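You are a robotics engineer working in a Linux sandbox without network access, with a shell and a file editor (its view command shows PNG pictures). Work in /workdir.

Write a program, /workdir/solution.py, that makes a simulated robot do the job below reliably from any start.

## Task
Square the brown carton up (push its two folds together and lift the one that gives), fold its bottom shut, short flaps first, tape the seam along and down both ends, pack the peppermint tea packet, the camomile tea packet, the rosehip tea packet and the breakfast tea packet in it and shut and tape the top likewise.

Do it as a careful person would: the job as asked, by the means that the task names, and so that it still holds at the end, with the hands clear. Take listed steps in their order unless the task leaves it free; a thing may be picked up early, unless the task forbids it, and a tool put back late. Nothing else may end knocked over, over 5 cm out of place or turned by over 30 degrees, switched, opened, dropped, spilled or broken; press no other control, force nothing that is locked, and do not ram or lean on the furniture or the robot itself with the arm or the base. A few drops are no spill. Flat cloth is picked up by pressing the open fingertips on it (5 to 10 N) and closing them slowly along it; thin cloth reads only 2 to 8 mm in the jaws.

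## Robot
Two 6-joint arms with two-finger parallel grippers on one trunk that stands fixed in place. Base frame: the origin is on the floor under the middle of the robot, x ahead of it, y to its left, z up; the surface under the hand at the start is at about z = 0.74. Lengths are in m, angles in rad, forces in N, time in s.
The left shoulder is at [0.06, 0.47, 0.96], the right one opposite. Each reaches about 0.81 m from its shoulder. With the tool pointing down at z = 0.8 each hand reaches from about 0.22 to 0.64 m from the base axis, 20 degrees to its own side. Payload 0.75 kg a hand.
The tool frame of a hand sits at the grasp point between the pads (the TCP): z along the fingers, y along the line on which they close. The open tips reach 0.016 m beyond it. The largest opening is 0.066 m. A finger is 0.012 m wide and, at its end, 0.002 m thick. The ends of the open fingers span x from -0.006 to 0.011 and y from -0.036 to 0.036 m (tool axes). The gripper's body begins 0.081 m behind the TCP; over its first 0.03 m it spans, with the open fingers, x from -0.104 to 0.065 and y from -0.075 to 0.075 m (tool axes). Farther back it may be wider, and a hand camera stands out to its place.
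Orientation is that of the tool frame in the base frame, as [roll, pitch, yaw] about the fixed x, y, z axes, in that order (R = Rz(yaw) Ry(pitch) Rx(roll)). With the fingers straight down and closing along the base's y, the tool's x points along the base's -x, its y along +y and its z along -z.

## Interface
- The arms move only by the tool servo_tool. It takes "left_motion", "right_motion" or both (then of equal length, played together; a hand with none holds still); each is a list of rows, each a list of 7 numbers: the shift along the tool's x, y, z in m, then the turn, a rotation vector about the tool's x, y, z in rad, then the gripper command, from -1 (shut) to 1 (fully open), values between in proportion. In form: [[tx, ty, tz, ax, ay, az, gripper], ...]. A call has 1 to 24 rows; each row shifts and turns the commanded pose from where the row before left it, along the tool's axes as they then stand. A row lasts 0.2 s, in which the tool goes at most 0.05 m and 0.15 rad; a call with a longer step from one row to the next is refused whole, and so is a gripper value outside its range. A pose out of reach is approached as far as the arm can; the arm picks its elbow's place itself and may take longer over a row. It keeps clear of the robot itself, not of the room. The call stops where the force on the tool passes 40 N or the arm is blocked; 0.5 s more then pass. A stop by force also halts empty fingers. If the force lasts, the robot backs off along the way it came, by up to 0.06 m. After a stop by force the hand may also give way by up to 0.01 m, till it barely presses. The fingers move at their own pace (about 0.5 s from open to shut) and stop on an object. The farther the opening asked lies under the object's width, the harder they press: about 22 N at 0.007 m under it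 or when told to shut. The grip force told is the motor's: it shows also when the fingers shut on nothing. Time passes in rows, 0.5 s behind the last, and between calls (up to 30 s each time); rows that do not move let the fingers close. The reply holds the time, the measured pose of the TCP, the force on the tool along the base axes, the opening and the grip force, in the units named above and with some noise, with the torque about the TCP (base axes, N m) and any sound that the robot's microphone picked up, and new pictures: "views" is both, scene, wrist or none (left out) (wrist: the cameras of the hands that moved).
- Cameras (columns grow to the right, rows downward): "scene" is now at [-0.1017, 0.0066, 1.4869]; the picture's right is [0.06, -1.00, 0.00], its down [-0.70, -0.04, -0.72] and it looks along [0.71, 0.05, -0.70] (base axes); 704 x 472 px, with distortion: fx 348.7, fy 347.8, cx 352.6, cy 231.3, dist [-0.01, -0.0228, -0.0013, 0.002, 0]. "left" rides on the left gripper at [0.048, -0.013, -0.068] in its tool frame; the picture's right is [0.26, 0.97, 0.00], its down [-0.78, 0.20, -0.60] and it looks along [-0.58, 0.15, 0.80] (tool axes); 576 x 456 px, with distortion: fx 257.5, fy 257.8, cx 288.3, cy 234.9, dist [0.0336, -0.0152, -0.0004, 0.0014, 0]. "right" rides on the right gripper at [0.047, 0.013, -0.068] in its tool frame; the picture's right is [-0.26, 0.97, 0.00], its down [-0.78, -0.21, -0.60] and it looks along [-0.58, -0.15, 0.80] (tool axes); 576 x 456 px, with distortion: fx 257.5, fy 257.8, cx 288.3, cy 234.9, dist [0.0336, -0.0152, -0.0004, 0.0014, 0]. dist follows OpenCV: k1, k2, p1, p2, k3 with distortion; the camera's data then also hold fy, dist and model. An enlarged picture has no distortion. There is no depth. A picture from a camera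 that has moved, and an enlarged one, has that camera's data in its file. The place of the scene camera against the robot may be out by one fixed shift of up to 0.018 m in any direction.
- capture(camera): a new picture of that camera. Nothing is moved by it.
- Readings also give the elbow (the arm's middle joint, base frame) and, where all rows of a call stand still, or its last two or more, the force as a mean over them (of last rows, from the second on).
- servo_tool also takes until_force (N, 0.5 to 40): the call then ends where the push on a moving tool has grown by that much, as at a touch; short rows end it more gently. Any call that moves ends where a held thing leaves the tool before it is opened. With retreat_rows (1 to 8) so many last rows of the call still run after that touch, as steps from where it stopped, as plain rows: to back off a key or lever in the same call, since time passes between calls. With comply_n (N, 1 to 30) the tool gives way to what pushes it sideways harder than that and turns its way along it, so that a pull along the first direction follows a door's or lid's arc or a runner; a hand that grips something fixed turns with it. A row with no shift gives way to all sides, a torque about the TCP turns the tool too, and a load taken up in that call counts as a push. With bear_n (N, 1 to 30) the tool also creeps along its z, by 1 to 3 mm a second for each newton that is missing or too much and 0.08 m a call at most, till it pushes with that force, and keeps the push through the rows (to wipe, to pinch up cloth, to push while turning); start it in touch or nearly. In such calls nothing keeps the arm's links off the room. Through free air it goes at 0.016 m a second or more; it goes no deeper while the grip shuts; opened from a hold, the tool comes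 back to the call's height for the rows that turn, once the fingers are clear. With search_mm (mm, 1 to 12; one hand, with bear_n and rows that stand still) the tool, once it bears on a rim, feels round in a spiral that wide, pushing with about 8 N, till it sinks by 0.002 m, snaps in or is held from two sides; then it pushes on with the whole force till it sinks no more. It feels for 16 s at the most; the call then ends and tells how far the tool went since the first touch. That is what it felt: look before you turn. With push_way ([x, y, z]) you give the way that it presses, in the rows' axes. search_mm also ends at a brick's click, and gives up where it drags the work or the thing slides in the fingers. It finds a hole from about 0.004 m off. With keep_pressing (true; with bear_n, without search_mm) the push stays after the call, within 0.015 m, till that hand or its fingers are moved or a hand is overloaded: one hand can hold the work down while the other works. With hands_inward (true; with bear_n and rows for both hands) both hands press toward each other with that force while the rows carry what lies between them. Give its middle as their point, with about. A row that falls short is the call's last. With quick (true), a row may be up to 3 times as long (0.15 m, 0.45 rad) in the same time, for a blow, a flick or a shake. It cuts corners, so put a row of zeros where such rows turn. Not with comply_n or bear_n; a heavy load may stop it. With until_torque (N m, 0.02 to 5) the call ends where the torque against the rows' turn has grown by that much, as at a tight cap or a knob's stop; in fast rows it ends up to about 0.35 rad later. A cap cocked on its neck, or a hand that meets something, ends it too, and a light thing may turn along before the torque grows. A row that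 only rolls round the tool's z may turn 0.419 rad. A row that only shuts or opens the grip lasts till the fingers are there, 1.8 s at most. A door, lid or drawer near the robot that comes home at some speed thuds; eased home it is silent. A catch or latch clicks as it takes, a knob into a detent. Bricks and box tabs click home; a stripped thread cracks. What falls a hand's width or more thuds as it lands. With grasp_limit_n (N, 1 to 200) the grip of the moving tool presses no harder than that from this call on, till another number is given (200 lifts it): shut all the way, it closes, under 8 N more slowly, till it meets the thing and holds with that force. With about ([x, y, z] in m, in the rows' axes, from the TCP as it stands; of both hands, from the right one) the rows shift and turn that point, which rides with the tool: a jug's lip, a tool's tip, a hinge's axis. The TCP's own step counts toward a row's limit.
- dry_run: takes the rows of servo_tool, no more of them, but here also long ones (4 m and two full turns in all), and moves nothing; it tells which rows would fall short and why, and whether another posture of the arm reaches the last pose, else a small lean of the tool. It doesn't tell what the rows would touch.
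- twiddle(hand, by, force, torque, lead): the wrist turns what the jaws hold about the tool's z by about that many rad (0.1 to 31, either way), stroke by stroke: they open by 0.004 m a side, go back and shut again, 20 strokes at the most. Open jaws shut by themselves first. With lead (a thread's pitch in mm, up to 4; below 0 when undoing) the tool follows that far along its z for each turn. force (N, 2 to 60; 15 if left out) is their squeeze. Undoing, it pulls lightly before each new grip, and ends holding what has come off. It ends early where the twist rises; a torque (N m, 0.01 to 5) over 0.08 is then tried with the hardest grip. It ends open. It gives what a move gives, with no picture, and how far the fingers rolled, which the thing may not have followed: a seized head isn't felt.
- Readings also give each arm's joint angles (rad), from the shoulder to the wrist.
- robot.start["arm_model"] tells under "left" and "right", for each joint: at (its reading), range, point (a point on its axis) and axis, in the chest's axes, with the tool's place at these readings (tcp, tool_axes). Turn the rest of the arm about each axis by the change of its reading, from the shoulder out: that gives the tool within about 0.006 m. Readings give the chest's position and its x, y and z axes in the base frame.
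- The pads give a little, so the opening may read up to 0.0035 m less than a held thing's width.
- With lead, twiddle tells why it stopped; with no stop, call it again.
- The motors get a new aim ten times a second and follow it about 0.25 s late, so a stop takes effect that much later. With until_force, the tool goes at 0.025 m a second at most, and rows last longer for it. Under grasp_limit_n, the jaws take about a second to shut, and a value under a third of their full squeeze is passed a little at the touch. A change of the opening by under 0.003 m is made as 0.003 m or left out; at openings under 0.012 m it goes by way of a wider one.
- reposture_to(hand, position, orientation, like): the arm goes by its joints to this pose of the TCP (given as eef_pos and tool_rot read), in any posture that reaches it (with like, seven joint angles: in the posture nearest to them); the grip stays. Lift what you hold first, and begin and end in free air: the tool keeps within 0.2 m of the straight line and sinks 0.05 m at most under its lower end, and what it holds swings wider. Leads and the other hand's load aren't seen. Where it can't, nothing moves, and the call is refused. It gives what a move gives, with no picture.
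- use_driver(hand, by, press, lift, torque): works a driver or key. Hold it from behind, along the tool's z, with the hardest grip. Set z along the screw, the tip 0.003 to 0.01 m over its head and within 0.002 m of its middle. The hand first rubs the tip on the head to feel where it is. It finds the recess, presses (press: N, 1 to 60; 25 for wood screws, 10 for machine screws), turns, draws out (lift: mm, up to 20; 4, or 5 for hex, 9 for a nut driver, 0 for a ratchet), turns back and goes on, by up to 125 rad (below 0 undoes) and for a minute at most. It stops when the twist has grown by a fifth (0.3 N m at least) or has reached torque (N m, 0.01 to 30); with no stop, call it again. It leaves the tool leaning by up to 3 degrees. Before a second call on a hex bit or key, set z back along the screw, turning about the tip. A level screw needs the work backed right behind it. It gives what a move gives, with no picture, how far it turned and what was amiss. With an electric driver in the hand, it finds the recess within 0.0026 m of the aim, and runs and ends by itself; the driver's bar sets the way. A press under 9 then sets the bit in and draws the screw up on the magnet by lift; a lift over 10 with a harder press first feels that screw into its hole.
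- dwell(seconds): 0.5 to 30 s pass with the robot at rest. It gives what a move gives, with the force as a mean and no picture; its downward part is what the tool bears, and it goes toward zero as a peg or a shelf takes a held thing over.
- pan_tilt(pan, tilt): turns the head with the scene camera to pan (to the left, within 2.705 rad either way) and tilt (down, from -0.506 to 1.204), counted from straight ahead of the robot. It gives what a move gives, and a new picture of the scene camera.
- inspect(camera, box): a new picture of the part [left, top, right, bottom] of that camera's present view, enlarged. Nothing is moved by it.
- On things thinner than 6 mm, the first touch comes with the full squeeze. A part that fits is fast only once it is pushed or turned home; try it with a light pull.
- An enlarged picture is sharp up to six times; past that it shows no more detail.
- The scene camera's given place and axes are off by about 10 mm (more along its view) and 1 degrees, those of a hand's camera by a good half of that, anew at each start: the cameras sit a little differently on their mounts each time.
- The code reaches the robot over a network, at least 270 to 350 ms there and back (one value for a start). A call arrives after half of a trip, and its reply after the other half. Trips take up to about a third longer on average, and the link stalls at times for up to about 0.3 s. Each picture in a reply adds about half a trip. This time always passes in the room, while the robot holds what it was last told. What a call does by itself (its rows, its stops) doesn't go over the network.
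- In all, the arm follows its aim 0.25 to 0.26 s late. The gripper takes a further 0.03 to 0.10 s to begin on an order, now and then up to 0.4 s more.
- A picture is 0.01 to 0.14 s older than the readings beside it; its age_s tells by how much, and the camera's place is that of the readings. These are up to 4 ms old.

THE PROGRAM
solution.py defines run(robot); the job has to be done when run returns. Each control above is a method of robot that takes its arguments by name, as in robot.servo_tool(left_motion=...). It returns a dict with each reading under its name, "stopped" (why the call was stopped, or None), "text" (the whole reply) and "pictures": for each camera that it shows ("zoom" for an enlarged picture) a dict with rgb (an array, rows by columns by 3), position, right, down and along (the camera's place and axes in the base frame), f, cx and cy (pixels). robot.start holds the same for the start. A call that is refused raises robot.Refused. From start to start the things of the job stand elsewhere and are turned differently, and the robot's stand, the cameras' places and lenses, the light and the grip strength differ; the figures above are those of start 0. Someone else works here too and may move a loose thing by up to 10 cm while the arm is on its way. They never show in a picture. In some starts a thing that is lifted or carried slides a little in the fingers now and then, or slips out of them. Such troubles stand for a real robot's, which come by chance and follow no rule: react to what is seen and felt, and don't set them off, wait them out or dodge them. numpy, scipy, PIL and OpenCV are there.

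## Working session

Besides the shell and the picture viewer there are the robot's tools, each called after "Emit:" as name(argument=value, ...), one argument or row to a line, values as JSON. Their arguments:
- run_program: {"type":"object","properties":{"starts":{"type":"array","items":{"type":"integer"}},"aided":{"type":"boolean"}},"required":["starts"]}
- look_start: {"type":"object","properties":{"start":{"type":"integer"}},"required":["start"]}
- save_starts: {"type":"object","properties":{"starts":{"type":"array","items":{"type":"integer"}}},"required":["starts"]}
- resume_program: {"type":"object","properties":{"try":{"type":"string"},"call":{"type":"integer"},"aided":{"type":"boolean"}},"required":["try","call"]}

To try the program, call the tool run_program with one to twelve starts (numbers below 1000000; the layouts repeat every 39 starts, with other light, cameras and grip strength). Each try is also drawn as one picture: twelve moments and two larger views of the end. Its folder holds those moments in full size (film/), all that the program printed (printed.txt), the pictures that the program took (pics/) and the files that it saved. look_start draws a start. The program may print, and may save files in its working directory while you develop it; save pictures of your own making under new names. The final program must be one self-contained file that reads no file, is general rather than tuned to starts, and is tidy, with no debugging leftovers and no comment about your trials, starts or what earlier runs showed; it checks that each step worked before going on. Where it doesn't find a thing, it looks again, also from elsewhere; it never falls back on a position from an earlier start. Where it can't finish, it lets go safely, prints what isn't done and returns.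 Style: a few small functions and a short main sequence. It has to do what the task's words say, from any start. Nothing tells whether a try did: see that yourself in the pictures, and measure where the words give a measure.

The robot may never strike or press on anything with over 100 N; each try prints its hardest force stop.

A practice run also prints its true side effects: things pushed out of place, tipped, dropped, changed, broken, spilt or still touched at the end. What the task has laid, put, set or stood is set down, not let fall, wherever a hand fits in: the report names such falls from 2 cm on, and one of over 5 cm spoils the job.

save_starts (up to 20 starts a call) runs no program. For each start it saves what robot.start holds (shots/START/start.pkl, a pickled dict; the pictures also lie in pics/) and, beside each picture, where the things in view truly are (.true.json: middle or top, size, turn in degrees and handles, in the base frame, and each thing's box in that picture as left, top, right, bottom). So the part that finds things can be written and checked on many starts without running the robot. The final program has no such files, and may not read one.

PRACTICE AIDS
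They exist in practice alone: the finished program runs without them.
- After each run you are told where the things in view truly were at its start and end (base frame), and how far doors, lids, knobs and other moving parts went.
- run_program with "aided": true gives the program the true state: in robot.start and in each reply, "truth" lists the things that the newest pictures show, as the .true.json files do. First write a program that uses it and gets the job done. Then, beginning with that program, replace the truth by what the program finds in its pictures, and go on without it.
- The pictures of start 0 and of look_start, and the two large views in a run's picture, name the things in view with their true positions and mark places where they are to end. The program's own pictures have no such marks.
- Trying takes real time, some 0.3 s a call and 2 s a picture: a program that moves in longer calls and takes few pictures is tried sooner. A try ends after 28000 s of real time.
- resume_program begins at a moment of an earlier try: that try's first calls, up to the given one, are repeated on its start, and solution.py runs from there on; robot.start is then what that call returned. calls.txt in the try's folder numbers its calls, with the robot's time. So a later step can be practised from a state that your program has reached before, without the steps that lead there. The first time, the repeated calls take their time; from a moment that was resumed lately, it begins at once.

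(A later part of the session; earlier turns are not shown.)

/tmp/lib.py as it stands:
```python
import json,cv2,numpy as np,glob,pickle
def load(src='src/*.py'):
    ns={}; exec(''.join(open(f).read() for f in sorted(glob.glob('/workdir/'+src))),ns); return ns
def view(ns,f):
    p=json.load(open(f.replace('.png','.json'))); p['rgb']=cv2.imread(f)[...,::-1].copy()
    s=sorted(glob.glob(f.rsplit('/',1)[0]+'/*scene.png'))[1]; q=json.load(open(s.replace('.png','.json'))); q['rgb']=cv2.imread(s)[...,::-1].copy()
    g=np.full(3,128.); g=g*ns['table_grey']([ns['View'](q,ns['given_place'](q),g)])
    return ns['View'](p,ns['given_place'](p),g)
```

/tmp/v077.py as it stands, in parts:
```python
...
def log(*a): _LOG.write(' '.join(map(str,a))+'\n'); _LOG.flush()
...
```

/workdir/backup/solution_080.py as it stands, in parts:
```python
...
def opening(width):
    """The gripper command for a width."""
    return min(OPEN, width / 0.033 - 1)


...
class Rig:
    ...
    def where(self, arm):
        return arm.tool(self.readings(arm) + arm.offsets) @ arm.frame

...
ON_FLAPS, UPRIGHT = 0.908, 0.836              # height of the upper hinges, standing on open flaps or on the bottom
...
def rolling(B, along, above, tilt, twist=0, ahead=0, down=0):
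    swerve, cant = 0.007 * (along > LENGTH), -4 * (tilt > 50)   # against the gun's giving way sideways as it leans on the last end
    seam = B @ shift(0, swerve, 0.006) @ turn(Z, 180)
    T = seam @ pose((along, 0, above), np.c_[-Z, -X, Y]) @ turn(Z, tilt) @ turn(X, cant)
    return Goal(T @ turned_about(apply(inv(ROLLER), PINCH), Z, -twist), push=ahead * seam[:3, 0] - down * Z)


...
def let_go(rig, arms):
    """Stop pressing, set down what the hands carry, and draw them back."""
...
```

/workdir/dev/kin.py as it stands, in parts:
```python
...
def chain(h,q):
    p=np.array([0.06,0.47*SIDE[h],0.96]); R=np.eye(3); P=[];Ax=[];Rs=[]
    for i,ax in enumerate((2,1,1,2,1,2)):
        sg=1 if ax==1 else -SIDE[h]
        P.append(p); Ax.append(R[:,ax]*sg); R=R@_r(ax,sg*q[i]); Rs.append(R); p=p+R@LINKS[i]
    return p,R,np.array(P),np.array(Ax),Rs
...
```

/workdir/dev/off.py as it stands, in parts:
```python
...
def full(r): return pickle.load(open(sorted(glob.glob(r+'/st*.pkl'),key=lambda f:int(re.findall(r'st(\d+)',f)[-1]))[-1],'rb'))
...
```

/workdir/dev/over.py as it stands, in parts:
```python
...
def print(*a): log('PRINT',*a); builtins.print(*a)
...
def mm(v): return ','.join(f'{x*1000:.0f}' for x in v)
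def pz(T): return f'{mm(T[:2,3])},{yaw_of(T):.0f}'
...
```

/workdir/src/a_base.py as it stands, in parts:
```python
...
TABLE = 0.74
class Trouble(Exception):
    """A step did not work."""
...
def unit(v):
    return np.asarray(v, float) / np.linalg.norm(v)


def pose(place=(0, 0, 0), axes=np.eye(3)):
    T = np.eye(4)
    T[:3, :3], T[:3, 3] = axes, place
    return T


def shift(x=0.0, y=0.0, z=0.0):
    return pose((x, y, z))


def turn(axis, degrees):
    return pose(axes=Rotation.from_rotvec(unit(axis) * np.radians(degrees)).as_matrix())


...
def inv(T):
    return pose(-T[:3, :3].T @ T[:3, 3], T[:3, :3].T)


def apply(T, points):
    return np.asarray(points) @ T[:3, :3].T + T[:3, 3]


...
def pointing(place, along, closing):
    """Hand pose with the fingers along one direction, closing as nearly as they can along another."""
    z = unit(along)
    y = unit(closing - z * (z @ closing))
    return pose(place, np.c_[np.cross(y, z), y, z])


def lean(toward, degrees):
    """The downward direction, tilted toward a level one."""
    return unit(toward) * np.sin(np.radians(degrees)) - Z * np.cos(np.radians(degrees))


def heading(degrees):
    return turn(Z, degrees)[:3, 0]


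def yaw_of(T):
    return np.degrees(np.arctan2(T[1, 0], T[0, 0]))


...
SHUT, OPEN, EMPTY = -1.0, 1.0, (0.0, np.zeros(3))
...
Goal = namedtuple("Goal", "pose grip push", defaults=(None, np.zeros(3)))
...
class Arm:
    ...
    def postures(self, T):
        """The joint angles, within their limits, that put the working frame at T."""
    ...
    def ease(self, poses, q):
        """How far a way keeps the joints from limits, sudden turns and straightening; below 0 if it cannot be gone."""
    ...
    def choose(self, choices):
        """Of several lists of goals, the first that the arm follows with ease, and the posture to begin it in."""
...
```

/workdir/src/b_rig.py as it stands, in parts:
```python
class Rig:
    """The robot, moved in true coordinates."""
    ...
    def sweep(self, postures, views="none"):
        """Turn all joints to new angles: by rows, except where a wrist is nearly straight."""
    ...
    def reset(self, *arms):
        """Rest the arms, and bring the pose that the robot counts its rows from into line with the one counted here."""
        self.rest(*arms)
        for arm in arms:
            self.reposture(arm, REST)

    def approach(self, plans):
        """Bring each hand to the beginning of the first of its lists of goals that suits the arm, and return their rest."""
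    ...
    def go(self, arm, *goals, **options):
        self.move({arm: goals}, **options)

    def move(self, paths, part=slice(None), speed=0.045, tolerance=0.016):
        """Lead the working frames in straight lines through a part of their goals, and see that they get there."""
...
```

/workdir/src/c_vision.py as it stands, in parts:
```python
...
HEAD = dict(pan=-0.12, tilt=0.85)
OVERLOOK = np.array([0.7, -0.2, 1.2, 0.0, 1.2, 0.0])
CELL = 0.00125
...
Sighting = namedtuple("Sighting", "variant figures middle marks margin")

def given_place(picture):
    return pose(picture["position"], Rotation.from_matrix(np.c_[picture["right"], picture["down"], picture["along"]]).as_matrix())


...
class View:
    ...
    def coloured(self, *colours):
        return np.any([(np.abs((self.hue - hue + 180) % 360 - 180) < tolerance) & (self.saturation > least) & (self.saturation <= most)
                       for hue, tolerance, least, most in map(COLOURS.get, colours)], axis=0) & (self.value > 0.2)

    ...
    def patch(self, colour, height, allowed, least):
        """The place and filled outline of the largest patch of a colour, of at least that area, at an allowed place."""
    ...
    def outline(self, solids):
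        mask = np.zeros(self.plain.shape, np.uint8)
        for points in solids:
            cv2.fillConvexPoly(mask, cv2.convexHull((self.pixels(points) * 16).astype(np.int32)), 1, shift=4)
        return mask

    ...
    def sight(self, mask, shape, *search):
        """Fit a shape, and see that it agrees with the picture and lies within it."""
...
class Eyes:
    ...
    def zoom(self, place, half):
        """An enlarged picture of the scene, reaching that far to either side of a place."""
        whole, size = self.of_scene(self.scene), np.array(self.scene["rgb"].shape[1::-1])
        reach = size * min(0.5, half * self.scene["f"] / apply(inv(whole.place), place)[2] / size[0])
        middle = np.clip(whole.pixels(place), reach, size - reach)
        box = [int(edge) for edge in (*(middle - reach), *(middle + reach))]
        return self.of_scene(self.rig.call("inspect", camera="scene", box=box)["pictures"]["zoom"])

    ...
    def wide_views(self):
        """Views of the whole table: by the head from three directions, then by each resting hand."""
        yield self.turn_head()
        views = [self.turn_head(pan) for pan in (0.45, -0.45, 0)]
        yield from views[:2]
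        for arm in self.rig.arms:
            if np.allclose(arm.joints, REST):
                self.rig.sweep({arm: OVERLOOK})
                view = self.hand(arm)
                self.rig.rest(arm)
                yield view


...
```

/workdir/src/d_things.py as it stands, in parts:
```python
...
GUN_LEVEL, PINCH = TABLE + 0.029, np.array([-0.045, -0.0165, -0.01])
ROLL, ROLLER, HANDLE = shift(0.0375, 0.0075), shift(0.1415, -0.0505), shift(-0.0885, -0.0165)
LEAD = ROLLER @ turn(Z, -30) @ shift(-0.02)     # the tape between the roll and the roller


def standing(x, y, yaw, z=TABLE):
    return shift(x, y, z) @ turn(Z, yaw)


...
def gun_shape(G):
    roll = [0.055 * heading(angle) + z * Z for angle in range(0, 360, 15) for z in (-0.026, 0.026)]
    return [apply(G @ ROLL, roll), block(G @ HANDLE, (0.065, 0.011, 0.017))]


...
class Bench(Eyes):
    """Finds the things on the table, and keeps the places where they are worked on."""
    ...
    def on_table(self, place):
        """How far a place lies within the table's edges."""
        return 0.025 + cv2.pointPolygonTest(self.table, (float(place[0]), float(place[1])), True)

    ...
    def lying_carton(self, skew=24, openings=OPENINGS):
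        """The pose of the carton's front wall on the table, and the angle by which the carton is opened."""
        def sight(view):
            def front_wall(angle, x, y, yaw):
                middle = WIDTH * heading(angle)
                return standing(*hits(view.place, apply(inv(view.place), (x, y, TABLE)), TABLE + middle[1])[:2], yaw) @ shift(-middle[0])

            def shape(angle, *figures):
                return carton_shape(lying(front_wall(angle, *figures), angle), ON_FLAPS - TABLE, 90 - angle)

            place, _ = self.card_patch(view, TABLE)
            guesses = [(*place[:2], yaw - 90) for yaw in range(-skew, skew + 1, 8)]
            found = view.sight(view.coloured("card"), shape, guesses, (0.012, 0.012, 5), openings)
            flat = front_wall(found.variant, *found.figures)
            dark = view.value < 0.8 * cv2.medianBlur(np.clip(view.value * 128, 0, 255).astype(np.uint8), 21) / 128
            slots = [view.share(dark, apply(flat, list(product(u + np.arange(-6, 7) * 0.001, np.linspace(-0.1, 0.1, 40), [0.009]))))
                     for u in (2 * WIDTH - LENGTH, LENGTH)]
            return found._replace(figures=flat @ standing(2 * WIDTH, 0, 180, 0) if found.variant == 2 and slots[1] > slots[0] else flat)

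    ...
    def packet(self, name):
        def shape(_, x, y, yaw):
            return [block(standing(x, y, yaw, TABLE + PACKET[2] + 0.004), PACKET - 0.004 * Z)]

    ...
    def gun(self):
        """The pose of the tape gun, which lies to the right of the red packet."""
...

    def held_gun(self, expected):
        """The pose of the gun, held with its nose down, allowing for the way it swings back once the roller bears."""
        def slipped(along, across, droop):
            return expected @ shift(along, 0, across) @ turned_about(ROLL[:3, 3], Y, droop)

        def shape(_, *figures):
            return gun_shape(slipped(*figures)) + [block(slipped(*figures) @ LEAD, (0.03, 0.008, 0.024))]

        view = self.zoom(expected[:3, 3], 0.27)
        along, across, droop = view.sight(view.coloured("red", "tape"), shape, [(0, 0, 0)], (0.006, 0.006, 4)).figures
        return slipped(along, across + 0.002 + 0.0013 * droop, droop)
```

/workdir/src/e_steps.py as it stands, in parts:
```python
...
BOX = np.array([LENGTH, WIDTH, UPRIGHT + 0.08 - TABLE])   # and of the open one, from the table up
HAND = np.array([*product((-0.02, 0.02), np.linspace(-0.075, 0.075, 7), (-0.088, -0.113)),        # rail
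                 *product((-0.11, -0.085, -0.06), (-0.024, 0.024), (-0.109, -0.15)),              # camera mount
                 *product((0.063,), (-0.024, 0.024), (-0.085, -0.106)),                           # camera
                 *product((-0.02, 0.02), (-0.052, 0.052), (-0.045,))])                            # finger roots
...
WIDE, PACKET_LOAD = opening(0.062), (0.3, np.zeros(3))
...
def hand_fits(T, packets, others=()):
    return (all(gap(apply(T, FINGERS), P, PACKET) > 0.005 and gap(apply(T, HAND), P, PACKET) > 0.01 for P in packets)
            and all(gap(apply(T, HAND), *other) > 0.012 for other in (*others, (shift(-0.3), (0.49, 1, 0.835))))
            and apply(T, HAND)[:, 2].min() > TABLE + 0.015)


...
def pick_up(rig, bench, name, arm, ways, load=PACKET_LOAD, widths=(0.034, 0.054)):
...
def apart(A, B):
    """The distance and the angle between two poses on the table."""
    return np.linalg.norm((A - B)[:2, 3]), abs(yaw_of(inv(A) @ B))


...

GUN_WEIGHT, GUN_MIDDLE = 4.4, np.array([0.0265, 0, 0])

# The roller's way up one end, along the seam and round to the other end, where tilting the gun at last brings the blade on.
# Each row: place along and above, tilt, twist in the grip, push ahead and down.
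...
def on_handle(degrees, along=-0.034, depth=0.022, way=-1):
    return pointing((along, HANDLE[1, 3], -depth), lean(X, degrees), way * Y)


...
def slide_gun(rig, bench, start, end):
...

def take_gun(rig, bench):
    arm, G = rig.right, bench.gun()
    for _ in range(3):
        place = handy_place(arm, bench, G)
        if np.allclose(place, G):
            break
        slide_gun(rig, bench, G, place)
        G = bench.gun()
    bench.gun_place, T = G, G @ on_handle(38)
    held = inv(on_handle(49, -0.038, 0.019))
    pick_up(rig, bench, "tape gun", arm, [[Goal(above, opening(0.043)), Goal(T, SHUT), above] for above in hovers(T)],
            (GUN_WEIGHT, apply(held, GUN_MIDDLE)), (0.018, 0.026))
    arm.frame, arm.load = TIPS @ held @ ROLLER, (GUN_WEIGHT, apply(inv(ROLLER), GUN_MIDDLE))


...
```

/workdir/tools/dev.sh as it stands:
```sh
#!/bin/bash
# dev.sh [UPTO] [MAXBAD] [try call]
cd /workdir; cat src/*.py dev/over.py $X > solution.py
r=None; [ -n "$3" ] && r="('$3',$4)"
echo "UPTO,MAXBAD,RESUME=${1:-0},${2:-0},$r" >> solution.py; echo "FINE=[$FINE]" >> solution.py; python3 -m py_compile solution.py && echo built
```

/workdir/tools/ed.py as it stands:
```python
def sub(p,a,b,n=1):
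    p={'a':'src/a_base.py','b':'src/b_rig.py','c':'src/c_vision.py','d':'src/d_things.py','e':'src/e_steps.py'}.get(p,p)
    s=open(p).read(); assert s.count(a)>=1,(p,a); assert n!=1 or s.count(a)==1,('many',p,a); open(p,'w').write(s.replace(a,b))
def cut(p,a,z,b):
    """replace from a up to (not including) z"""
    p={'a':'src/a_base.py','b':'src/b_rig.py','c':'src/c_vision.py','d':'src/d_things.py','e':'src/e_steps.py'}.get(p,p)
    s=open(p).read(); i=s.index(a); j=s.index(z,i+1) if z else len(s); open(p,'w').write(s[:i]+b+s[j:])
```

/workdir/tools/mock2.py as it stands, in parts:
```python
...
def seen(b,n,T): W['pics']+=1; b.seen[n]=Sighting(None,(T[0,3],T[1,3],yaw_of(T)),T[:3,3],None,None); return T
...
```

View /tmp/m.png

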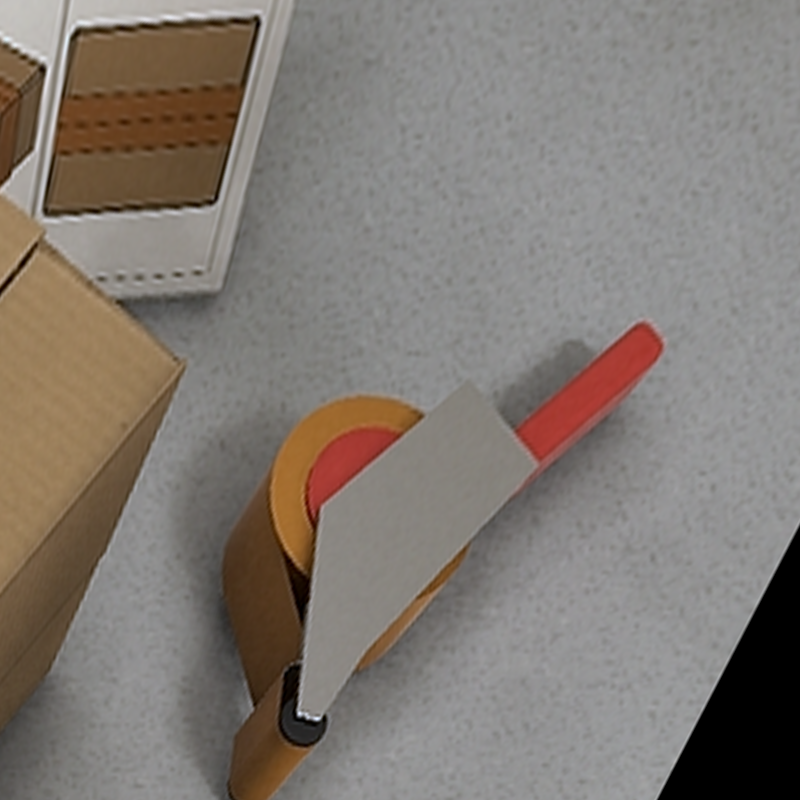

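```bash
cd /workdir && python3 - <<'E'
exec(open('tools/ed.py').read())
sub('c','OVERLOOK = np.array([0.7, -0.2, 1.2, 0.0, 1.2, 0.0])','OVERLOOK = np.array([0.5, -0.2, 1.4, 0.0, 1.8, 0.0])')
sub('c','''                self.rig.sweep({arm: OVERLOOK})''','''                arm.grip = OPEN
                self.rig.sweep({arm: OVERLOOK})''')
sub('c','''def given_place(picture):''','''class Cover(list):
    """The corners of a colourless part of a shape, which hides the parts listed before it."""


def given_place(picture):''')
sub('c','''.astype(np.int32)), 1, shift=4)''','''.astype(np.int32)), 1 - isinstance(points, Cover), shift=4)''')
sub('d','''# the tape between the roll and the roller
''','''# the tape between the roll and the roller
PLATE = np.c_[[(-0.034, 0.016), (-0.034, -0.039), (0.138, -0.056), (0.14, -0.046), (0.062, 0.02)], np.full(5, -0.028)]
GUN_RESTS = [HANDLE @ shift(z=up) @ turn(Y, -pitch) @ turn(X, roll) @ inv(HANDLE)     # on its plate, upside down, on the roll's rim
             for roll, pitch, up in ((0, 0, 0), (180, 0, 0), (-90, 20, 0.004), (90, 7, -0.01))]
''')
cut('d','''        def shape(_, x, y, yaw):
            return gun_shape''','''    def held_gun''','''        def sight(view):
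            def shape(rest, x, y, yaw):
                G = standing(x, y, yaw, GUN_LEVEL) @ rest
                return gun_shape(G) + [Cover(apply(G, PLATE))] * bool(apply(inv(G), view.place[:3, 3])[2] < PLATE[0, 2])

            place, _ = view.patch("red", TABLE + 0.05, lambda place: place[1] < leftmost and self.on_table(place) > -0.15, 0.001)
            guesses = [(*(standing(*place[:2], yaw) @ inv(part))[:2, 3], yaw) for yaw in range(-180, 180, 12) for part in (ROLL, HANDLE)]
            return view.sight(view.coloured("red", "tape"), shape, guesses, (0.008, 0.008, 6), GUN_RESTS)

        rest, figures = self.seek("tape gun", sight, 0.24)
        return standing(*figures, GUN_LEVEL) @ rest

''')
E
cat > /tmp/t1.py <<'E'
import os; os.environ['OMP_NUM_THREADS']='1'
import sys,time; sys.path.insert(0,'/tmp')
from lib import *
cv2.setNumThreads(1)
new=load(); old=load('backup/src_080/*.py')
def fit(ns,f):
    v=view(ns,f); B=ns['Bench']; b=B.__new__(B); b.seen={}; b.on_table=lambda p:1 if .2<p[0]<.95 and p[1]>-.8 else -1
    def seek(n,sight,h): r=sight(v); return r.variant,r.figures
    b.seek=seek
    try: G=b.gun()
    except ns['Trouble'] as t: return None
    return G
def d(G): return 'none' if G is None else f"{G[0,3]*1000:.0f},{G[1,3]*1000:.0f} yaw {new['yaw_of'](G):.0f} up {G[2,1]:.0f},{G[2,2]:.0f}"
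def both(f):
    t=time.time(); a=fit(old,f); t1=time.time(); b=fit(new,f); return f,a,b,t1-t,time.time()-t1
if __name__=='__main__':
    R='/workdir/runs/'
    F=[R+'086_start172/pics/221_scene.png']+[sorted(glob.glob(R+r+'/pics/*'+k+'.png'))[-1] for r,k in(('085_start126','zoom'),('085_start126','scene'),('085_start159','zoom'),('085_start159','scene'),('080_start159','scene'))]
    from multiprocessing import Pool
    for f,a,b,t1,t2 in Pool(4).map(both,F): print(f[14:],d(a),'|',d(b),f'{t1:.1f} {t2:.1f}')
E
nproc; time python3 /tmp/t1.py
```

```text
2
086_start172/pics/221_scene.png none | 643,-504 yaw -153 up 0,-1 6.0 5.3
085_start126/pics/315_zoom.png none | 491,-414 yaw 131 up 0,-1 4.4 6.7
085_start126/pics/308_scene.png none | 490,-414 yaw 131 up 0,-1 5.9 5.4
085_start159/pics/255_zoom.png none | 743,-389 yaw 133 up -1,0 4.2 5.6
085_start159/pics/248_scene.png none | 744,-389 yaw 133 up -1,0 2.6 2.1
080_start159/pics/869_scene.png none | 553,-399 yaw 80 up 0,-1 2.2 3.4
real	0m17.372s
user	0m30.705s
sys	0m0.743s
```

```bash
cd /workdir && cat > /tmp/t2.py <<'E'
import sys,re; sys.path.insert(0,'/tmp')
from t1 import *
F=[]
for r in sorted(glob.glob('/workdir/runs/07[5679]_start*')):
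    L=[l for l in open(r+'/calls.txt') if re.match(r'\s*\d+',l)]
    Z=sorted(glob.glob(r+'/pics/*zoom.png'),key=lambda f:int(f.split('/')[-1].split('_')[0]))
    C=[int(c) for c in re.findall(r'\[(\d+)\] see gun',open(r+'/log.txt').read())]
    for c in C[-2:-1]:
        if 'inspect' in L[c-1]: F.append(Z[-1-sum('inspect' in l for l in L[c:])])
for f in F:
    f,a,b,t1,t2=both(f); print(f[14:],d(a),'|',d(b),f'{t1:.1f} {t2:.1f}','' if d(a)==d(b) else '<<<',flush=True)
E
(python3 /tmp/t2.py > /tmp/t2.txt 2>&1 &)
python3 - <<'E'
exec(open('tools/ed.py').read())
sub('e','''def take_gun(rig, bench):
    arm, G = rig.right, bench.gun()
''','''def handle_grips(arm, bench, G):
    """Ways to lift the gun by its handle, however it lies, those from farthest behind first."""
    across = unit(np.cross(Z, G[:3, 0]))
    upright = pose((G @ HANDLE)[:3, 3], np.c_[G[:3, 0], across, np.cross(G[:3, 0], across)]) @ inv(HANDLE)
    parts = (G @ ROLL, (0.048, 0.048, 0.022)), (G @ LEAD, (0.03, 0.01, 0.022)), (G @ HANDLE, (0.06, 0.006, 0.01)), (bench.station, BOX)
    for degrees, way in product((50, 38, 15, -10, -28), (1, -1)):
        T = upright @ on_handle(degrees, -0.055 + min(degrees, 0) / 1500, 0.016, way)
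        goals = [Goal(T @ shift(z=-0.08), WIDE), Goal(T, SHUT), T @ shift(z=-0.08), pose(ALOFT, T[:3, :3])]
        if hand_fits(T, (), parts) and arm.choose([goals]):
            yield goals


def gun_landings(bench, rest, tilts):
    """Poses that touch the table near the gun's home, tilted no more than lets the gun settle into a resting pose."""
    for (tilt, toward), ahead, yaw in product(tilts, (0.46, 0.52), (0, -25, 25, -50)):
        G = standing(ahead, np.clip(bench.gun_home[1, 3], -0.5, -0.44), yaw) @ turn(heading(toward + 90), tilt) @ rest
        yield shift(z=TABLE + 0.003 - np.vstack([*gun_shape(G), apply(G, PLATE)])[:, 2].min()) @ G


def pull_gun(rig, bench, G):
    """Draw the gun toward its home, by pressing on the roll."""
    top = np.r_[(G @ ROLL)[:2, 3], gun_shape(G)[0][:, 2].max() + 0.005]
    out, pull = unit((top - rig.right.base[:3, 3]) * (1, 1, 0)), pose(0.14 * unit((ALOFT - top) * (1, 1, 0)))
    ways = [[Goal(shift(z=0.03) @ T @ shift(z=-0.08), SHUT), shift(z=0.008) @ T, Goal(T, push=-9 * Z), Goal(pull @ T, push=-9 * Z),
             shift(z=0.1) @ pull @ T] for T in (pointing(top, lean(out, degrees), np.cross(Z, out)) for degrees in (15, 35, 52))]
    rig.move(rig.approach({rig.right: ways}), tolerance=0.035)
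    return pull @ G


def retrieve_gun(rig, bench, G):
    """Carry a fallen gun home, onto its plate if the hand can turn so far. One out of reach is drawn nearer instead."""
    arm, grips = rig.right, list(handle_grips(rig.right, bench, G))
    righted = gun_landings(bench, GUN_RESTS[0], [(0, 0), *product((25, 36, 46), (40, 90, -90))])
    for end, way in product(chain(righted, gun_landings(bench, turn(Z, -yaw_of(G)) @ pose(axes=G[:3, :3]), [(0, 0)])), grips):
        T = end @ inv(G) @ way[1].pose
        leaving = [shift(z=0.16) @ T, shift(z=0.015) @ T, Goal(T, OPEN), shift(z=0.05) @ T @ shift(z=-0.04), shift(z=0.16) @ T]
        if hand_fits(T, (), [(bench.station, BOX)]) and T[2, 2] < 0 and arm.choose([leaving]):
            rig.go(arm, *pick_up(rig, bench, "tape gun", arm, [way], (GUN_WEIGHT, apply(inv(T) @ end, GUN_MIDDLE)), (0.018, 0.04)))
            path = rig.approach({arm: [leaving]})
            rig.move(path, slice(1), tolerance=0.03)
            arm.load = EMPTY
            rig.move(path, slice(1, None), tolerance=0.035)
            return end
    return pull_gun(rig, bench, G)


def gun_near_home(rig, bench):
    """The pose of the gun, which is first retrieved if it has fallen."""
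    for _ in range(6):
        G = bench.gun()
        if G[2, 2] > 0.9 and np.all(np.less(apart(G, bench.gun_home), (0.25, 85))):
            return G
        bench.expect("tape gun", retrieve_gun(rig, bench, G))
        rig.rest(rig.right)
    raise Trouble("the tape gun cannot be retrieved")


def take_gun(rig, bench):
    arm, G = rig.right, gun_near_home(rig, bench)
''')
sub('e','''        slide_gun(rig, bench, G, place)
        G = bench.gun()''','''        slide_gun(rig, bench, G, place)
        G = gun_near_home(rig, bench)''')
sub('e','''        G = bench.gun()
        if np.all(np.less(apart(G, bench.gun_home), (0.025, 20))):''','''        G = gun_near_home(rig, bench)
        if np.all(np.less(apart(G, bench.gun_home), (0.025, 20))):''')
sub('e','''GUN_WEIGHT, GUN_MIDDLE = 4.4, np.array([0.0265, 0, 0])
''','''GUN_WEIGHT, GUN_MIDDLE = 4.4, np.array([0.0265, 0, 0])
ALOFT = np.array([0.44, -0.5, 1.0])     # where the hand has room to swing the gun round
''')
E
cat > /tmp/t3.py <<'E'
import os; os.environ['OMP_NUM_THREADS']='1'
import sys,time,collections; sys.path.insert(0,'/tmp')
from lib import *
ns=load(); globals().update(ns)
class Fake:
    class Refused(Exception): pass
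    def __init__(s): s.start=pickle.load(open('/workdir/shots/0/start.pkl','rb'))
    def __getattr__(s,n): return lambda **k:dict(s.start,text='',stopped=None)
_rd=Rig.readings; Rig.readings=lambda s,a:(_rd(s,a) if a.joints is None else a.joints-a.offsets); Rig.width=lambda s,a:.022
W={}
def gun(b): b.seen['tape gun']=Sighting(None,None,W['G'][:3,3],None,None); return W['G']
Bench.gun=gun; Bench.confirm=lambda *a:None
def expect(b,n,G):
    k=int(np.argmax([G[2,:3]@R[2,:3]+.35*(i<2) for i,R in enumerate(GUN_RESTS)])); tilt=np.degrees(np.arccos(min(1,G[2,:3]@GUN_RESTS[k][2,:3])))
    S=G@inv(GUN_RESTS[k]); W['G']=standing(*S[:2,3],yaw_of(S),GUN_LEVEL)@GUN_RESTS[k]; W['log'].append(f"k{k} t{tilt:.0f} ({S[0,3]:.2f},{S[1,3]:.2f},{yaw_of(S):.0f});")
Bench.expect=expect
for n in('pull_gun','slide_gun'):
    def f(*a,old=ns[n],n=n): W['log'].append(n[:-4]); return old(*a)
    ns[n]=f
def pu(rig,b,name,arm,ways,*a,old=ns['pick_up']):
    T=ways[0][1].pose; W['log'].append(f"lean{np.degrees(np.arcsin(T[:3,2]@W['G'][:3,0])):.0f}"); return old(rig,b,name,arm,ways,*a)
ns['pick_up']=pu
def case(x,y,yaw,k,home=(.45,-.52,5)):
    rig=Rig(Fake()); b=Bench(rig); rig.reset(*rig.arms); b.station=standing(.39,-.12,-35); b.gun_home=standing(*home,GUN_LEVEL)
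    W.update(G=standing(x,y,yaw,GUN_LEVEL)@GUN_RESTS[k],log=[]); t=time.time()
    try: ns['take_gun'](rig,b); r='ok'
    except Trouble as e: r='FAIL '+str(e)[:30]
    return r,f"{x:.2f} {y:.2f} {yaw:.0f} k{k} {r} {' '.join(W['log'])} {time.time()-t:.1f}s"
if __name__=='__main__':
    for c in [(.643,-.504,-153,1),(.49,-.414,131,1),(.743,-.389,133,2),(.553,-.399,80,1)]: print(case(*c)[1])
    g=np.random.default_rng(1); n=0
    for i in range(int(sys.argv[1])):
        r,s=case(g.uniform(.35,.72),g.uniform(-.62,-.36),g.uniform(-180,180),int(g.choice([0,0,1,1,1,2,3])),(g.uniform(.33,.55),g.uniform(-.6,-.36),g.uniform(-28,28))); n+=r=='ok'
        if r!='ok' or len(sys.argv)>2: print(s[:230])
    print(n,'ok')
E
time python3 /tmp/t3.py 24 v
```

```text
0.64 -0.50 -153 k1 FAIL the tape gun cannot be retriev pull k1 t0 (0.50,-0.52,-153); lean15 k1 t0 (0.46,-0.47,0); lean15 k1 t0 (0.46,-0.47,0); lean15 k1 t0 (0.46,-0.47,0); lean15 k1 t0 (0.46,-0.47,0); lean15 k1 t0 (0.46,-0.47,0); 1.4s
0.49 -0.41 131 k1 FAIL the tape gun cannot be retriev lean15 k1 t0 (0.46,-0.47,-0); lean15 k1 t0 (0.46,-0.47,0); lean15 k1 t0 (0.46,-0.47,0); lean15 k1 t0 (0.46,-0.47,0); lean15 k1 t0 (0.46,-0.47,0); lean15 k1 t0 (0.46,-0.47,0); 1.6s
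0.74 -0.39 133 k2 ok pull k2 t0 (0.62,-0.45,133); pull k2 t0 (0.49,-0.52,133); lean-10 k0 t25 (0.46,-0.50,-3); slide k0 t0 (0.46,-0.50,8); lean38 0.6s
0.55 -0.40 80 k1 FAIL the tape gun cannot be retriev lean15 k1 t0 (0.46,-0.47,-0); lean15 k1 t0 (0.46,-0.47,0); lean15 k1 t0 (0.46,-0.47,0); lean15 k1 t0 (0.46,-0.47,0); lean15 k1 t0 (0.46,-0.47,0); lean15 k1 t0 (0.46,-0.47,0); 1.0s
0.54 -0.37 -128 k2 ok lean-10 k0 t25 (0.46,-0.50,-3); slide k0 t0 (0.46,-0.50,8); lean38 0.3s
0.50 -0.48 -170 k3 ok pull k3 t0 (0.42,-0.59,-170); lean15 k0 t36 (0.46,-0.47,0); slide k0 t0 (0.46,-0.47,11); lean38 0.5s
0.64 -0.54 -17 k3 ok lean15 k0 t36 (0.46,-0.50,0); lean38 0.3s
0.63 -0.55 -5 k0 ok slide k0 t0 (0.63,-0.55,6); lean38 0.2s
0.55 -0.55 -122 k1 FAIL the tape gun cannot be retriev lean15 k1 t0 (0.46,-0.47,-0); lean15 k1 t0 (0.46,-0.47,0); lean15 k1 t0 (0.46,-0.47,0); lean15 k1 t0 (0.46,-0.47,0); lean15 k1 t0 (0.46,-0.47,0); lean15 k1 t0 (0.46,-0.47,0); 
0.64 -0.46 150 k3 ok pull k3 t0 (0.51,-0.51,150); pull k3 t0 (0.38,-0.56,150); lean15 k0 t36 (0.46,-0.47,0); slide k0 t0 (0.46,-0.47,11); lean38 0.5s
0.37 -0.45 127 k0 ok lean15 k0 t0 (0.46,-0.44,0); slide k0 t0 (0.46,-0.44,-11); lean38 0.4s
0.54 -0.42 -127 k1 FAIL the tape gun cannot be retriev lean15 k1 t0 (0.46,-0.41,0); lean15 k1 t0 (0.46,-0.41,0); lean15 k1 t0 (0.46,-0.41,0); lean15 k1 t0 (0.46,-0.41,0); lean15 k1 t0 (0.46,-0.41,0); lean15 k1 t0 (0.46,-0.41,0); 1
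0.42 -0.41 -111 k1 FAIL the tape gun cannot be retriev lean15 k1 t0 (0.46,-0.41,-0); lean15 k1 t0 (0.46,-0.41,0); lean15 k1 t0 (0.46,-0.41,0); lean15 k1 t0 (0.46,-0.41,0); lean15 k1 t0 (0.46,-0.41,0); lean15 k1 t0 (0.46,-0.41,0); 
0.52 -0.55 -177 k0 ok lean-10 k0 t0 (0.46,-0.44,0); slide k0 t0 (0.46,-0.44,-11); lean38 0.5s
0.45 -0.56 50 k2 ok lean38 k0 t25 (0.46,-0.50,-3); slide k0 t0 (0.46,-0.50,8); lean38 0.4s
0.68 -0.51 32 k2 ok lean38 k0 t25 (0.46,-0.44,-3); slide k0 t0 (0.46,-0.44,-14); lean38 0.5s
0.66 -0.39 58 k0 ok lean38 0.1s
0.37 -0.41 -121 k0 ok lean15 k0 t0 (0.46,-0.50,0); lean38 0.4s
0.42 -0.52 -178 k1 FAIL the tape gun cannot be retriev lean15 k1 t0 (0.47,-0.47,-25); lean15 k1 t0 (0.46,-0.47,0); lean15 k1 t0 (0.46,-0.47,0); lean15 k1 t0 (0.46,-0.47,0); lean15 k1 t0 (0.46,-0.47,0); lean15 k1 t0 (0.46,-0.47,0);
0.49 -0.43 55 k0 ok lean38 0.1s
0.65 -0.53 16 k3 ok lean15 k0 t36 (0.46,-0.50,0); lean38 0.4s
0.38 -0.55 95 k0 ok lean15 k0 t0 (0.46,-0.50,0); lean38 0.3s
0.51 -0.45 -16 k0 ok lean38 0.1s
0.52 -0.52 -140 k1 FAIL the tape gun cannot be retriev lean15 k1 t0 (0.46,-0.47,0); lean15 k1 t0 (0.46,-0.47,0); lean15 k1 t0 (0.46,-0.47,0); lean15 k1 t0 (0.46,-0.47,0); lean15 k1 t0 (0.46,-0.47,0); lean15 k1 t0 (0.46,-0.47,0); 1
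0.47 -0.47 170 k3 ok lean15 k0 t36 (0.46,-0.44,0); slide k0 t0 (0.46,-0.44,-11); lean38 0.4s
0.69 -0.44 0 k2 ok lean15 k0 t25 (0.46,-0.48,-3); slide k0 t0 (0.46,-0.48,8); lean38 0.3s
0.40 -0.49 103 k3 ok lean15 k0 t36 (0.46,-0.47,0); slide k0 t0 (0.46,-0.47,11); lean38 0.5s
0.71 -0.52 -74 k1 FAIL the tape gun cannot be retriev pull k1 t0 (0.57,-0.48,-74); lean15 k1 t0 (0.46,-0.47,-0); lean15 k1 t0 (0.46,-0.47,0); lean15 k1 t0 (0.46,-0.47,0); lean15 k1 t0 (0.46,-0.47,0); lean15 k1 t0 (0.46,-0.47,0); 1
18 ok
real	0m21.631s
user	0m21.271s
sys	0m0.130s
```

```bash
cd /workdir && cat > /tmp/t4.py <<'E'
import sys; sys.path.insert(0,'/tmp')
from t3 import *
rig=Rig(Fake()); arm=rig.right; st=standing(.39,-.12,-35)
print('pick: x yaw -> lean/way: fits, ease(T only), ease(back), ease(up .1), ease(aloft)')
for x in (.4,.46,.52,.58):
  for yaw in (0,-25,25,-50,50):
    U=standing(x,-.48,yaw,GUN_LEVEL); G=U@GUN_RESTS[1]; o=[]
    parts = (G @ ROLL, (0.048, 0.048, 0.022)), (G @ HANDLE, (0.06, 0.006, 0.01)), (st, BOX)
    for deg,way in((50,1),(44,1),(38,-1)):
        T=U@on_handle(deg,-.055,.016,way); e=lambda *g:int(bool(arm.choose([g])))
        o.append(f"{deg}/{way}: {int(hand_fits(T,(),()))}{int(hand_fits(T,(),parts))} {e(T)}{e(T,T@shift(z=-.08))}{e(T,shift(z=.1)@T)}{e(T,pose(ALOFT,T[:3,:3]))} q5={[round(q[4],1) for q in arm.postures(T)][:1]}")
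    print(x,yaw,*o)
print('land')
for deg,way in((50,1),(44,1),(38,-1)):
  for tilt,toward in product((36,46,52),(20,40,55)):
    ok=[]
    for x,yaw in product((.4,.46,.52,.58),(0,-25,25,-50,50)):
        G=standing(x,-.48,yaw)@turn(heading(toward+90),tilt); G=shift(z=TABLE+.003-np.vstack([*gun_shape(G),apply(G,PLATE)])[:,2].min())@G
        T=G@inv(GUN_RESTS[1])@on_handle(deg,-.055,.016,way)
        if hand_fits(T,(),[(st,BOX)]) and arm.choose([[shift(z=.16)@T,T,shift(z=.05)@T@shift(z=-.04)]]): ok.append(f'{x}/{yaw}')
    print(deg,way,tilt,toward,f'up {np.degrees(np.arcsin(T[2,2])):.0f} z {T[2,3]:.3f} low {apply(T,HAND)[:,2].min()-TABLE:.3f} com {apply(G,GUN_MIDDLE)[2]-GUN_LEVEL:.3f}',*ok)
E
python3 /tmp/t4.py | sed 's/np.float64//g'; cat /tmp/t2.txt | grep -c . ; grep '<<<' /tmp/t2.txt
```

```text
pick: x yaw -> lean/way: fits, ease(T only), ease(back), ease(up .1), ease(aloft)
0.4 0 50/1: 11 1010 q5=[(-1.2)] 44/1: 11 1010 q5=[(-0.9)] 38/-1: 00 1100 q5=[(0.7)]
0.4 -25 50/1: 11 1111 q5=[(1.0)] 44/1: 11 1111 q5=[(-0.8)] 38/-1: 00 1111 q5=[(0.6)]
0.4 25 50/1: 11 1111 q5=[(-0.9)] 44/1: 11 1111 q5=[(-0.7)] 38/-1: 00 1111 q5=[(0.6)]
0.4 -50 50/1: 11 1111 q5=[(0.9)] 44/1: 11 1111 q5=[(0.8)] 38/-1: 11 1111 q5=[(0.7)]
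0.4 50 50/1: 11 1111 q5=[(0.9)] 44/1: 11 1111 q5=[(0.8)] 38/-1: 11 1111 q5=[(0.7)]
0.46 0 50/1: 11 1110 q5=[(-0.9)] 44/1: 11 1110 q5=[(-0.7)] 38/-1: 11 1100 q5=[(0.5)]
0.46 -25 50/1: 11 1111 q5=[(-0.9)] 44/1: 11 1111 q5=[(-0.7)] 38/-1: 11 1111 q5=[(0.5)]
0.46 25 50/1: 11 1111 q5=[(0.8)] 44/1: 11 1111 q5=[(0.7)] 38/-1: 11 1111 q5=[(0.5)]
0.46 -50 50/1: 11 1111 q5=[(0.9)] 44/1: 11 1111 q5=[(0.8)] 38/-1: 11 1111 q5=[(0.7)]
0.46 50 50/1: 11 1111 q5=[(0.9)] 44/1: 11 1111 q5=[(0.8)] 38/-1: 11 1111 q5=[(0.7)]
0.52 0 50/1: 11 1110 q5=[(-0.7)] 44/1: 11 1110 q5=[(-0.5)] 38/-1: 11 1100 q5=[(0.3)]
0.52 -25 50/1: 11 1111 q5=[(0.7)] 44/1: 11 1111 q5=[(0.6)] 38/-1: 11 1111 q5=[(0.4)]
0.52 25 50/1: 11 1111 q5=[(0.7)] 44/1: 11 1111 q5=[(0.6)] 38/-1: 11 1111 q5=[(0.5)]
0.52 -50 50/1: 11 1111 q5=[(0.8)] 44/1: 11 1111 q5=[(0.7)] 38/-1: 11 1111 q5=[(0.7)]
0.52 50 50/1: 11 1111 q5=[(0.9)] 44/1: 11 1111 q5=[(0.8)] 38/-1: 11 1111 q5=[(0.7)]
0.58 0 50/1: 11 1110 q5=[(-0.6)] 44/1: 11 1100 q5=[(-0.4)] 38/-1: 11 1000 q5=[(0.2)]
0.58 -25 50/1: 11 1111 q5=[(0.6)] 44/1: 11 1111 q5=[(0.5)] 38/-1: 11 1111 q5=[(0.4)]
0.58 25 50/1: 11 1111 q5=[(0.6)] 44/1: 11 1111 q5=[(0.5)] 38/-1: 11 1111 q5=[(0.4)]
0.58 -50 50/1: 11 1111 q5=[(0.8)] 44/1: 11 1111 q5=[(0.8)] 38/-1: 11 1111 q5=[(0.7)]
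0.58 50 50/1: 11 1111 q5=[(0.9)] 44/1: 11 1111 q5=[(0.8)] 38/-1: 11 1111 q5=[(0.8)]
land
50 1 36 20 up 6 z 0.880 low 0.014 com 0.050
50 1 36 40 up 10 z 0.860 low -0.015 com 0.035
50 1 36 55 up 15 z 0.852 low -0.031 com 0.035
50 1 46 20 up -4 z 0.898 low 0.054 com 0.059 0.4/-25 0.4/25 0.4/-50 0.4/50 0.46/0 0.46/-25 0.46/25 0.46/-50 0.46/50 0.52/0 0.52/-25 0.52/25 0.52/-50 0.52/50 0.58/0 0.58/-25 0.58/25 0.58/-50 0.58/50
50 1 46 40 up 1 z 0.874 low 0.021 com 0.041 0.4/0 0.4/-25 0.4/25 0.4/-50 0.4/50 0.46/0 0.46/-25 0.46/25 0.46/-50 0.46/50 0.52/0 0.52/-25 0.52/25 0.52/-50 0.52/50 0.58/0 0.58/-25 0.58/25 0.58/-50 0.58/50
50 1 46 55 up 7 z 0.864 low 0.002 com 0.040
50 1 52 20 up -10 z 0.907 low 0.075 com 0.063 0.4/0 0.4/-25 0.4/25 0.4/-50 0.4/50 0.46/0 0.46/-25 0.46/25 0.46/-50 0.46/50 0.52/0 0.52/-25 0.52/25 0.52/-50 0.52/50 0.58/0 0.58/-25 0.58/25 0.58/-50 0.58/50
50 1 52 40 up -4 z 0.880 low 0.041 com 0.044 0.4/-25 0.4/25 0.4/-50 0.4/50 0.46/0 0.46/-25 0.46/25 0.46/-50 0.46/50 0.52/0 0.52/-25 0.52/25 0.52/-50 0.52/50 0.58/0 0.58/-25 0.58/25 0.58/-50 0.58/50
50 1 52 55 up 3 z 0.869 low 0.023 com 0.043 0.4/0 0.4/-25 0.4/25 0.4/-50 0.4/50 0.46/0 0.46/-25 0.46/25 0.46/-50 0.46/50 0.52/0 0.52/-25 0.52/25 0.52/-50 0.52/50 0.58/0 0.58/-25 0.58/25 0.58/-50 0.58/50
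44 1 36 20 up 11 z 0.880 low 0.000 com 0.050
44 1 36 40 up 16 z 0.860 low -0.027 com 0.035
44 1 36 55 up 20 z 0.852 low -0.040 com 0.035
44 1 46 20 up 2 z 0.898 low 0.041 com 0.059 0.4/-25 0.4/25 0.4/-50 0.4/50 0.46/0 0.46/-25 0.46/25 0.46/-50 0.46/50 0.52/0 0.52/-25 0.52/25 0.52/-50 0.52/50 0.58/0 0.58/-25 0.58/25 0.58/-50 0.58/50
44 1 46 40 up 7 z 0.874 low 0.008 com 0.041
44 1 46 55 up 12 z 0.864 low -0.008 com 0.040
44 1 52 20 up -4 z 0.907 low 0.062 com 0.063 0.4/-25 0.4/25 0.4/-50 0.4/50 0.46/0 0.46/-25 0.46/25 0.46/-50 0.46/50 0.52/0 0.52/-25 0.52/25 0.52/-50 0.52/50 0.58/0 0.58/-25 0.58/25 0.58/-50 0.58/50
44 1 52 40 up 1 z 0.880 low 0.030 com 0.044 0.4/0 0.4/-25 0.4/25 0.4/-50 0.4/50 0.46/0 0.46/-25 0.46/25 0.46/-50 0.46/50 0.52/0 0.52/-25 0.52/25 0.52/-50 0.52/50 0.58/0 0.58/-25 0.58/25 0.58/-50 0.58/50
44 1 52 55 up 7 z 0.869 low 0.012 com 0.043
38 -1 36 20 up 17 z 0.880 low 0.045 com 0.050 0.46/-50 0.52/-50 0.52/50 0.58/-25 0.58/25 0.58/-50 0.58/50
38 -1 36 40 up 21 z 0.860 low 0.019 com 0.035 0.46/-50 0.52/0 0.52/-50 0.58/0 0.58/-25 0.58/-50 0.58/50
38 -1 36 55 up 25 z 0.852 low 0.007 com 0.035
38 -1 46 20 up 8 z 0.898 low 0.078 com 0.059 0.4/25 0.4/-50 0.46/-25 0.46/25 0.46/-50 0.52/0 0.52/-25 0.52/25 0.52/-50 0.52/50 0.58/0 0.58/-25 0.58/25 0.58/-50 0.58/50
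38 -1 46 40 up 12 z 0.874 low 0.046 com 0.041 0.4/0 0.4/25 0.4/-50 0.46/0 0.46/-25 0.46/25 0.46/-50 0.52/0 0.52/-25 0.52/25 0.52/-50 0.58/0 0.58/-25 0.58/25 0.58/-50 0.58/50
38 -1 46 55 up 17 z 0.864 low 0.031 com 0.040 0.4/0 0.4/25 0.4/-50 0.46/0 0.46/25 0.46/-50 0.52/0 0.52/-50 0.58/0 0.58/-50
38 -1 52 20 up 2 z 0.907 low 0.096 com 0.063 0.4/-25 0.4/25 0.4/-50 0.4/50 0.46/0 0.46/-25 0.46/25 0.46/-50 0.46/50 0.52/0 0.52/-25 0.52/25 0.52/-50 0.52/50 0.58/0 0.58/-25 0.58/25 0.58/-50 0.58/50
38 -1 52 40 up 7 z 0.880 low 0.062 com 0.044 0.4/25 0.4/-50 0.46/0 0.46/-25 0.46/25 0.46/-50 0.52/0 0.52/-25 0.52/25 0.52/-50 0.58/0 0.58/-25 0.58/25 0.58/-50 0.58/50
38 -1 52 55 up 12 z 0.869 low 0.043 com 0.043 0.4/0 0.4/25 0.4/-50 0.46/0 0.46/25 0.46/-50 0.52/0 0.52/25 0.52/-50 0.58/0 0.58/-25 0.58/25 0.58/-50
6
```

```bash
cd /workdir && python3 - <<'E'
exec(open('tools/ed.py').read())
cut('e','''    for (tilt, toward), ahead, yaw in product(tilts''','''        yield shift(z=TABLE + 0.003''','''    for (tilt, toward), yaw in product(tilts, sorted((-25, 25, -45), key=lambda yaw: abs(yaw - yaw_of(bench.gun_home) + 10))):
        G = standing(0.47 + tilt / 800, max(bench.gun_home[1, 3] - 0.08, -0.5), yaw) @ turn(heading(toward + 90), tilt) @ rest
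''')
sub('e','product((25, 36, 46), (40, 90, -90))','product((25, 36, 48), (40, 90, -90))')
sub('e','T[2, 2] < 0 and','T[2, 2] < 0.2 and')
E
sed -n 120,200p dev/over.py; time python3 /tmp/t3.py 30; cat /tmp/t2.txt | grep -c . ; grep '<<<' /tmp/t2.txt
```

```text
    except Done: pass
    except Exception: log(traceback.format_exc()); raise
    log('END',D['n'])
_hand=Bench.hand
def hand(s,arm): D['v']=_hand(s,arm); return D['v']
Bench.hand=hand
def packed_along(view,B,*names,old=packed_along):
    r=old(view,B,*names); log(f"[{D['n']}] inside {[n[:3] for n in names]} {len(r)}",mm([min(r),max(r)]) if r else '',*(f"{n[:3]}:{mm(apply(inv(B),t['centre']))},t{t.get('tilt')}" for n,t in D['new'].items() if 'packet' in n and abs(apply(inv(B),t['centre'])[1])<.08 and len(names)==1 and len(r)>5)); return r
def shows_tape(view,B,places,contrast=0,old=shows_tape):
    px=view.pixels(apply(B,np.array(places)[:,None]+np.outer((-0.01,0.01,-0.046,0.046),Y))); c=cv2.remap(cv2.blur(view.rgb,(7,7)),px.astype(np.float32),None,1)+.02
    q=np.linalg.norm(np.log(c[:,:2].mean(1)/c[:,2:].mean(1)),axis=1); r=old(view,B,places,contrast)
    log(f"[{D['n']}] TAPE",'seam' if len(q)>3 else 'far' if places[0][0]>0 else 'near',r,*(f'{v*100:.0f}' for v in q)); return r
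def truegun(rig):
    t=D['new'].get('red tape gun'); W=rig.where(rig.right)@inv(ROLLER)
    c,h=np.array(t['centre']),np.array(t['handles'][0]); a=W[:3,:3]@unit((.0935,.0165,0)); b=unit(c-h)
    return pose(c,Rotation.from_rotvec(np.cross(a,b)).as_matrix()@W[:3,:3])
def truebox():
    c=D['T']['brown carton']; m=np.array(c['centre'])-.076*heading((c['yaw']+90)%180); return standing(m[0],m[1],(c['yaw']+90)%180-90,ON_FLAPS if c['centre'][2]>.83 else UPRIGHT)
def roller(rig):
    if 'red tape gun' not in D['new']: return '?'
    P=inv(truebox())@truegun(rig)@ROLLER; return f"({mm(P[:3,3])} t{np.degrees(np.arctan2(P[0,0],-P[2,0])):.0f} w{rig.width(rig.right)*1000:.1f})"
def mark(rig,bench,k):
    pickle.dump(dict(k=k,arms=[dict(x.__dict__,ways_back=[]) for x in rig.arms],bench={**{k:v for k,v in bench.__dict__.items() if k!='rig'},'backdrop':bench.backdrop and ({k:getattr(bench.backdrop[0],k) for k in('place','lens','distortion')},bench.backdrop[1]),'seen':{k:tuple(v) for k,v in bench.seen.items()}}),open(f"st{D['n']}.pkl",'wb')); log('MARK',D['n'])
def roll(rig,B,*rows,old=roll):
    try: return old(rig,B,*rows)
    finally: log('ROLLED',rows[-1],roller(rig)+'R'*('rip' in rig.sounds))
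0.64 -0.50 -153 k1 ok pull k1 t0 (0.50,-0.52,-153); lean15 k1 t0 (0.48,-0.47,-25); lean50 k0 t48 (0.53,-0.50,-36); lean38 0.6s
0.49 -0.41 131 k1 ok lean15 k1 t0 (0.48,-0.47,-25); lean50 k0 t48 (0.53,-0.50,-36); lean38 0.7s
0.74 -0.39 133 k2 ok pull k2 t0 (0.62,-0.45,133); pull k2 t0 (0.49,-0.52,133); lean-10 k0 t25 (0.50,-0.50,-28); lean38 0.6s
0.55 -0.40 80 k1 ok lean50 k0 t48 (0.53,-0.50,-36); lean38 0.3s
30 ok
14
075_start125/pics/444_zoom.png 497,-663 yaw 14 up 0,1 | 497,-662 yaw 14 up 0,1 2.4 2.4 <<<
075_start128/pics/553_zoom.png 496,-404 yaw 24 up 0,1 | 497,-404 yaw 24 up 0,1 3.1 2.8 <<<
real	0m12.579s
user	0m12.323s
sys	0m0.103s
```

```bash
cd /workdir && sed -i "s/+'R'\*('rip' in rig.sounds))/)/" dev/over.py && cat > dev/x5.py <<'E'
# experiment: drop the gun nose-down, retrieve it
def gunlog(what):
    t=D['new'].get('red tape gun'); log('TRUE',what,D['n'],t and (mm(t['centre']),t.get('yaw'),t.get('tilt'),mm(t['handles'][0]) if t.get('handles') else ''))
def retrieve_gun(rig,bench,G,old=retrieve_gun):
    log('RETRIEVE',pz(G),G[2,:3]); gunlog('before'); r=old(rig,bench,G); log('  -> planned',pz(r),r[2,:3]); gunlog('after'); return r
_mv=Rig.move
def mv(s,paths,*a,**k):
    r=_mv(s,paths,*a,**k)
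    if sys._getframe(1).f_code.co_name=='retrieve_gun' and a and a[0]==slice(1): D['bench'].zoom(s.where(s.right)[:3,3],.3); gunlog('landing')
    return r
Rig.move=mv
def drop(rig,bench,k):
    D['bench']=bench; arm=rig.right; g=np.random.default_rng(int(abs(bench.gun_home[0,3])*1e5)+k)
    take_gun(rig,bench); B=shift(0.0,-.08,(ON_FLAPS,UPRIGHT)[k%2]-TABLE)@bench.station
    T=shift(-0.03,g.uniform(-.17,-.08),0.02)@rolling(B,-.14,0,g.uniform(-10,15)).pose
    rig.approach({arm:[[T]]})
    with suppress(Trouble): rig.go(arm,Goal(T,opening(.03)),tolerance=1)
    let_go(rig,[arm])
STEPS=[('x',[(calibrate,),(survey,),(drop,0),(drop,1),(drop,2),(put_gun_back,)])]
E
pkill -f t2.py; grep -c . /tmp/t2.txt; X=dev/x5.py tools/dev.sh 0 3
```

```text
15
built
```

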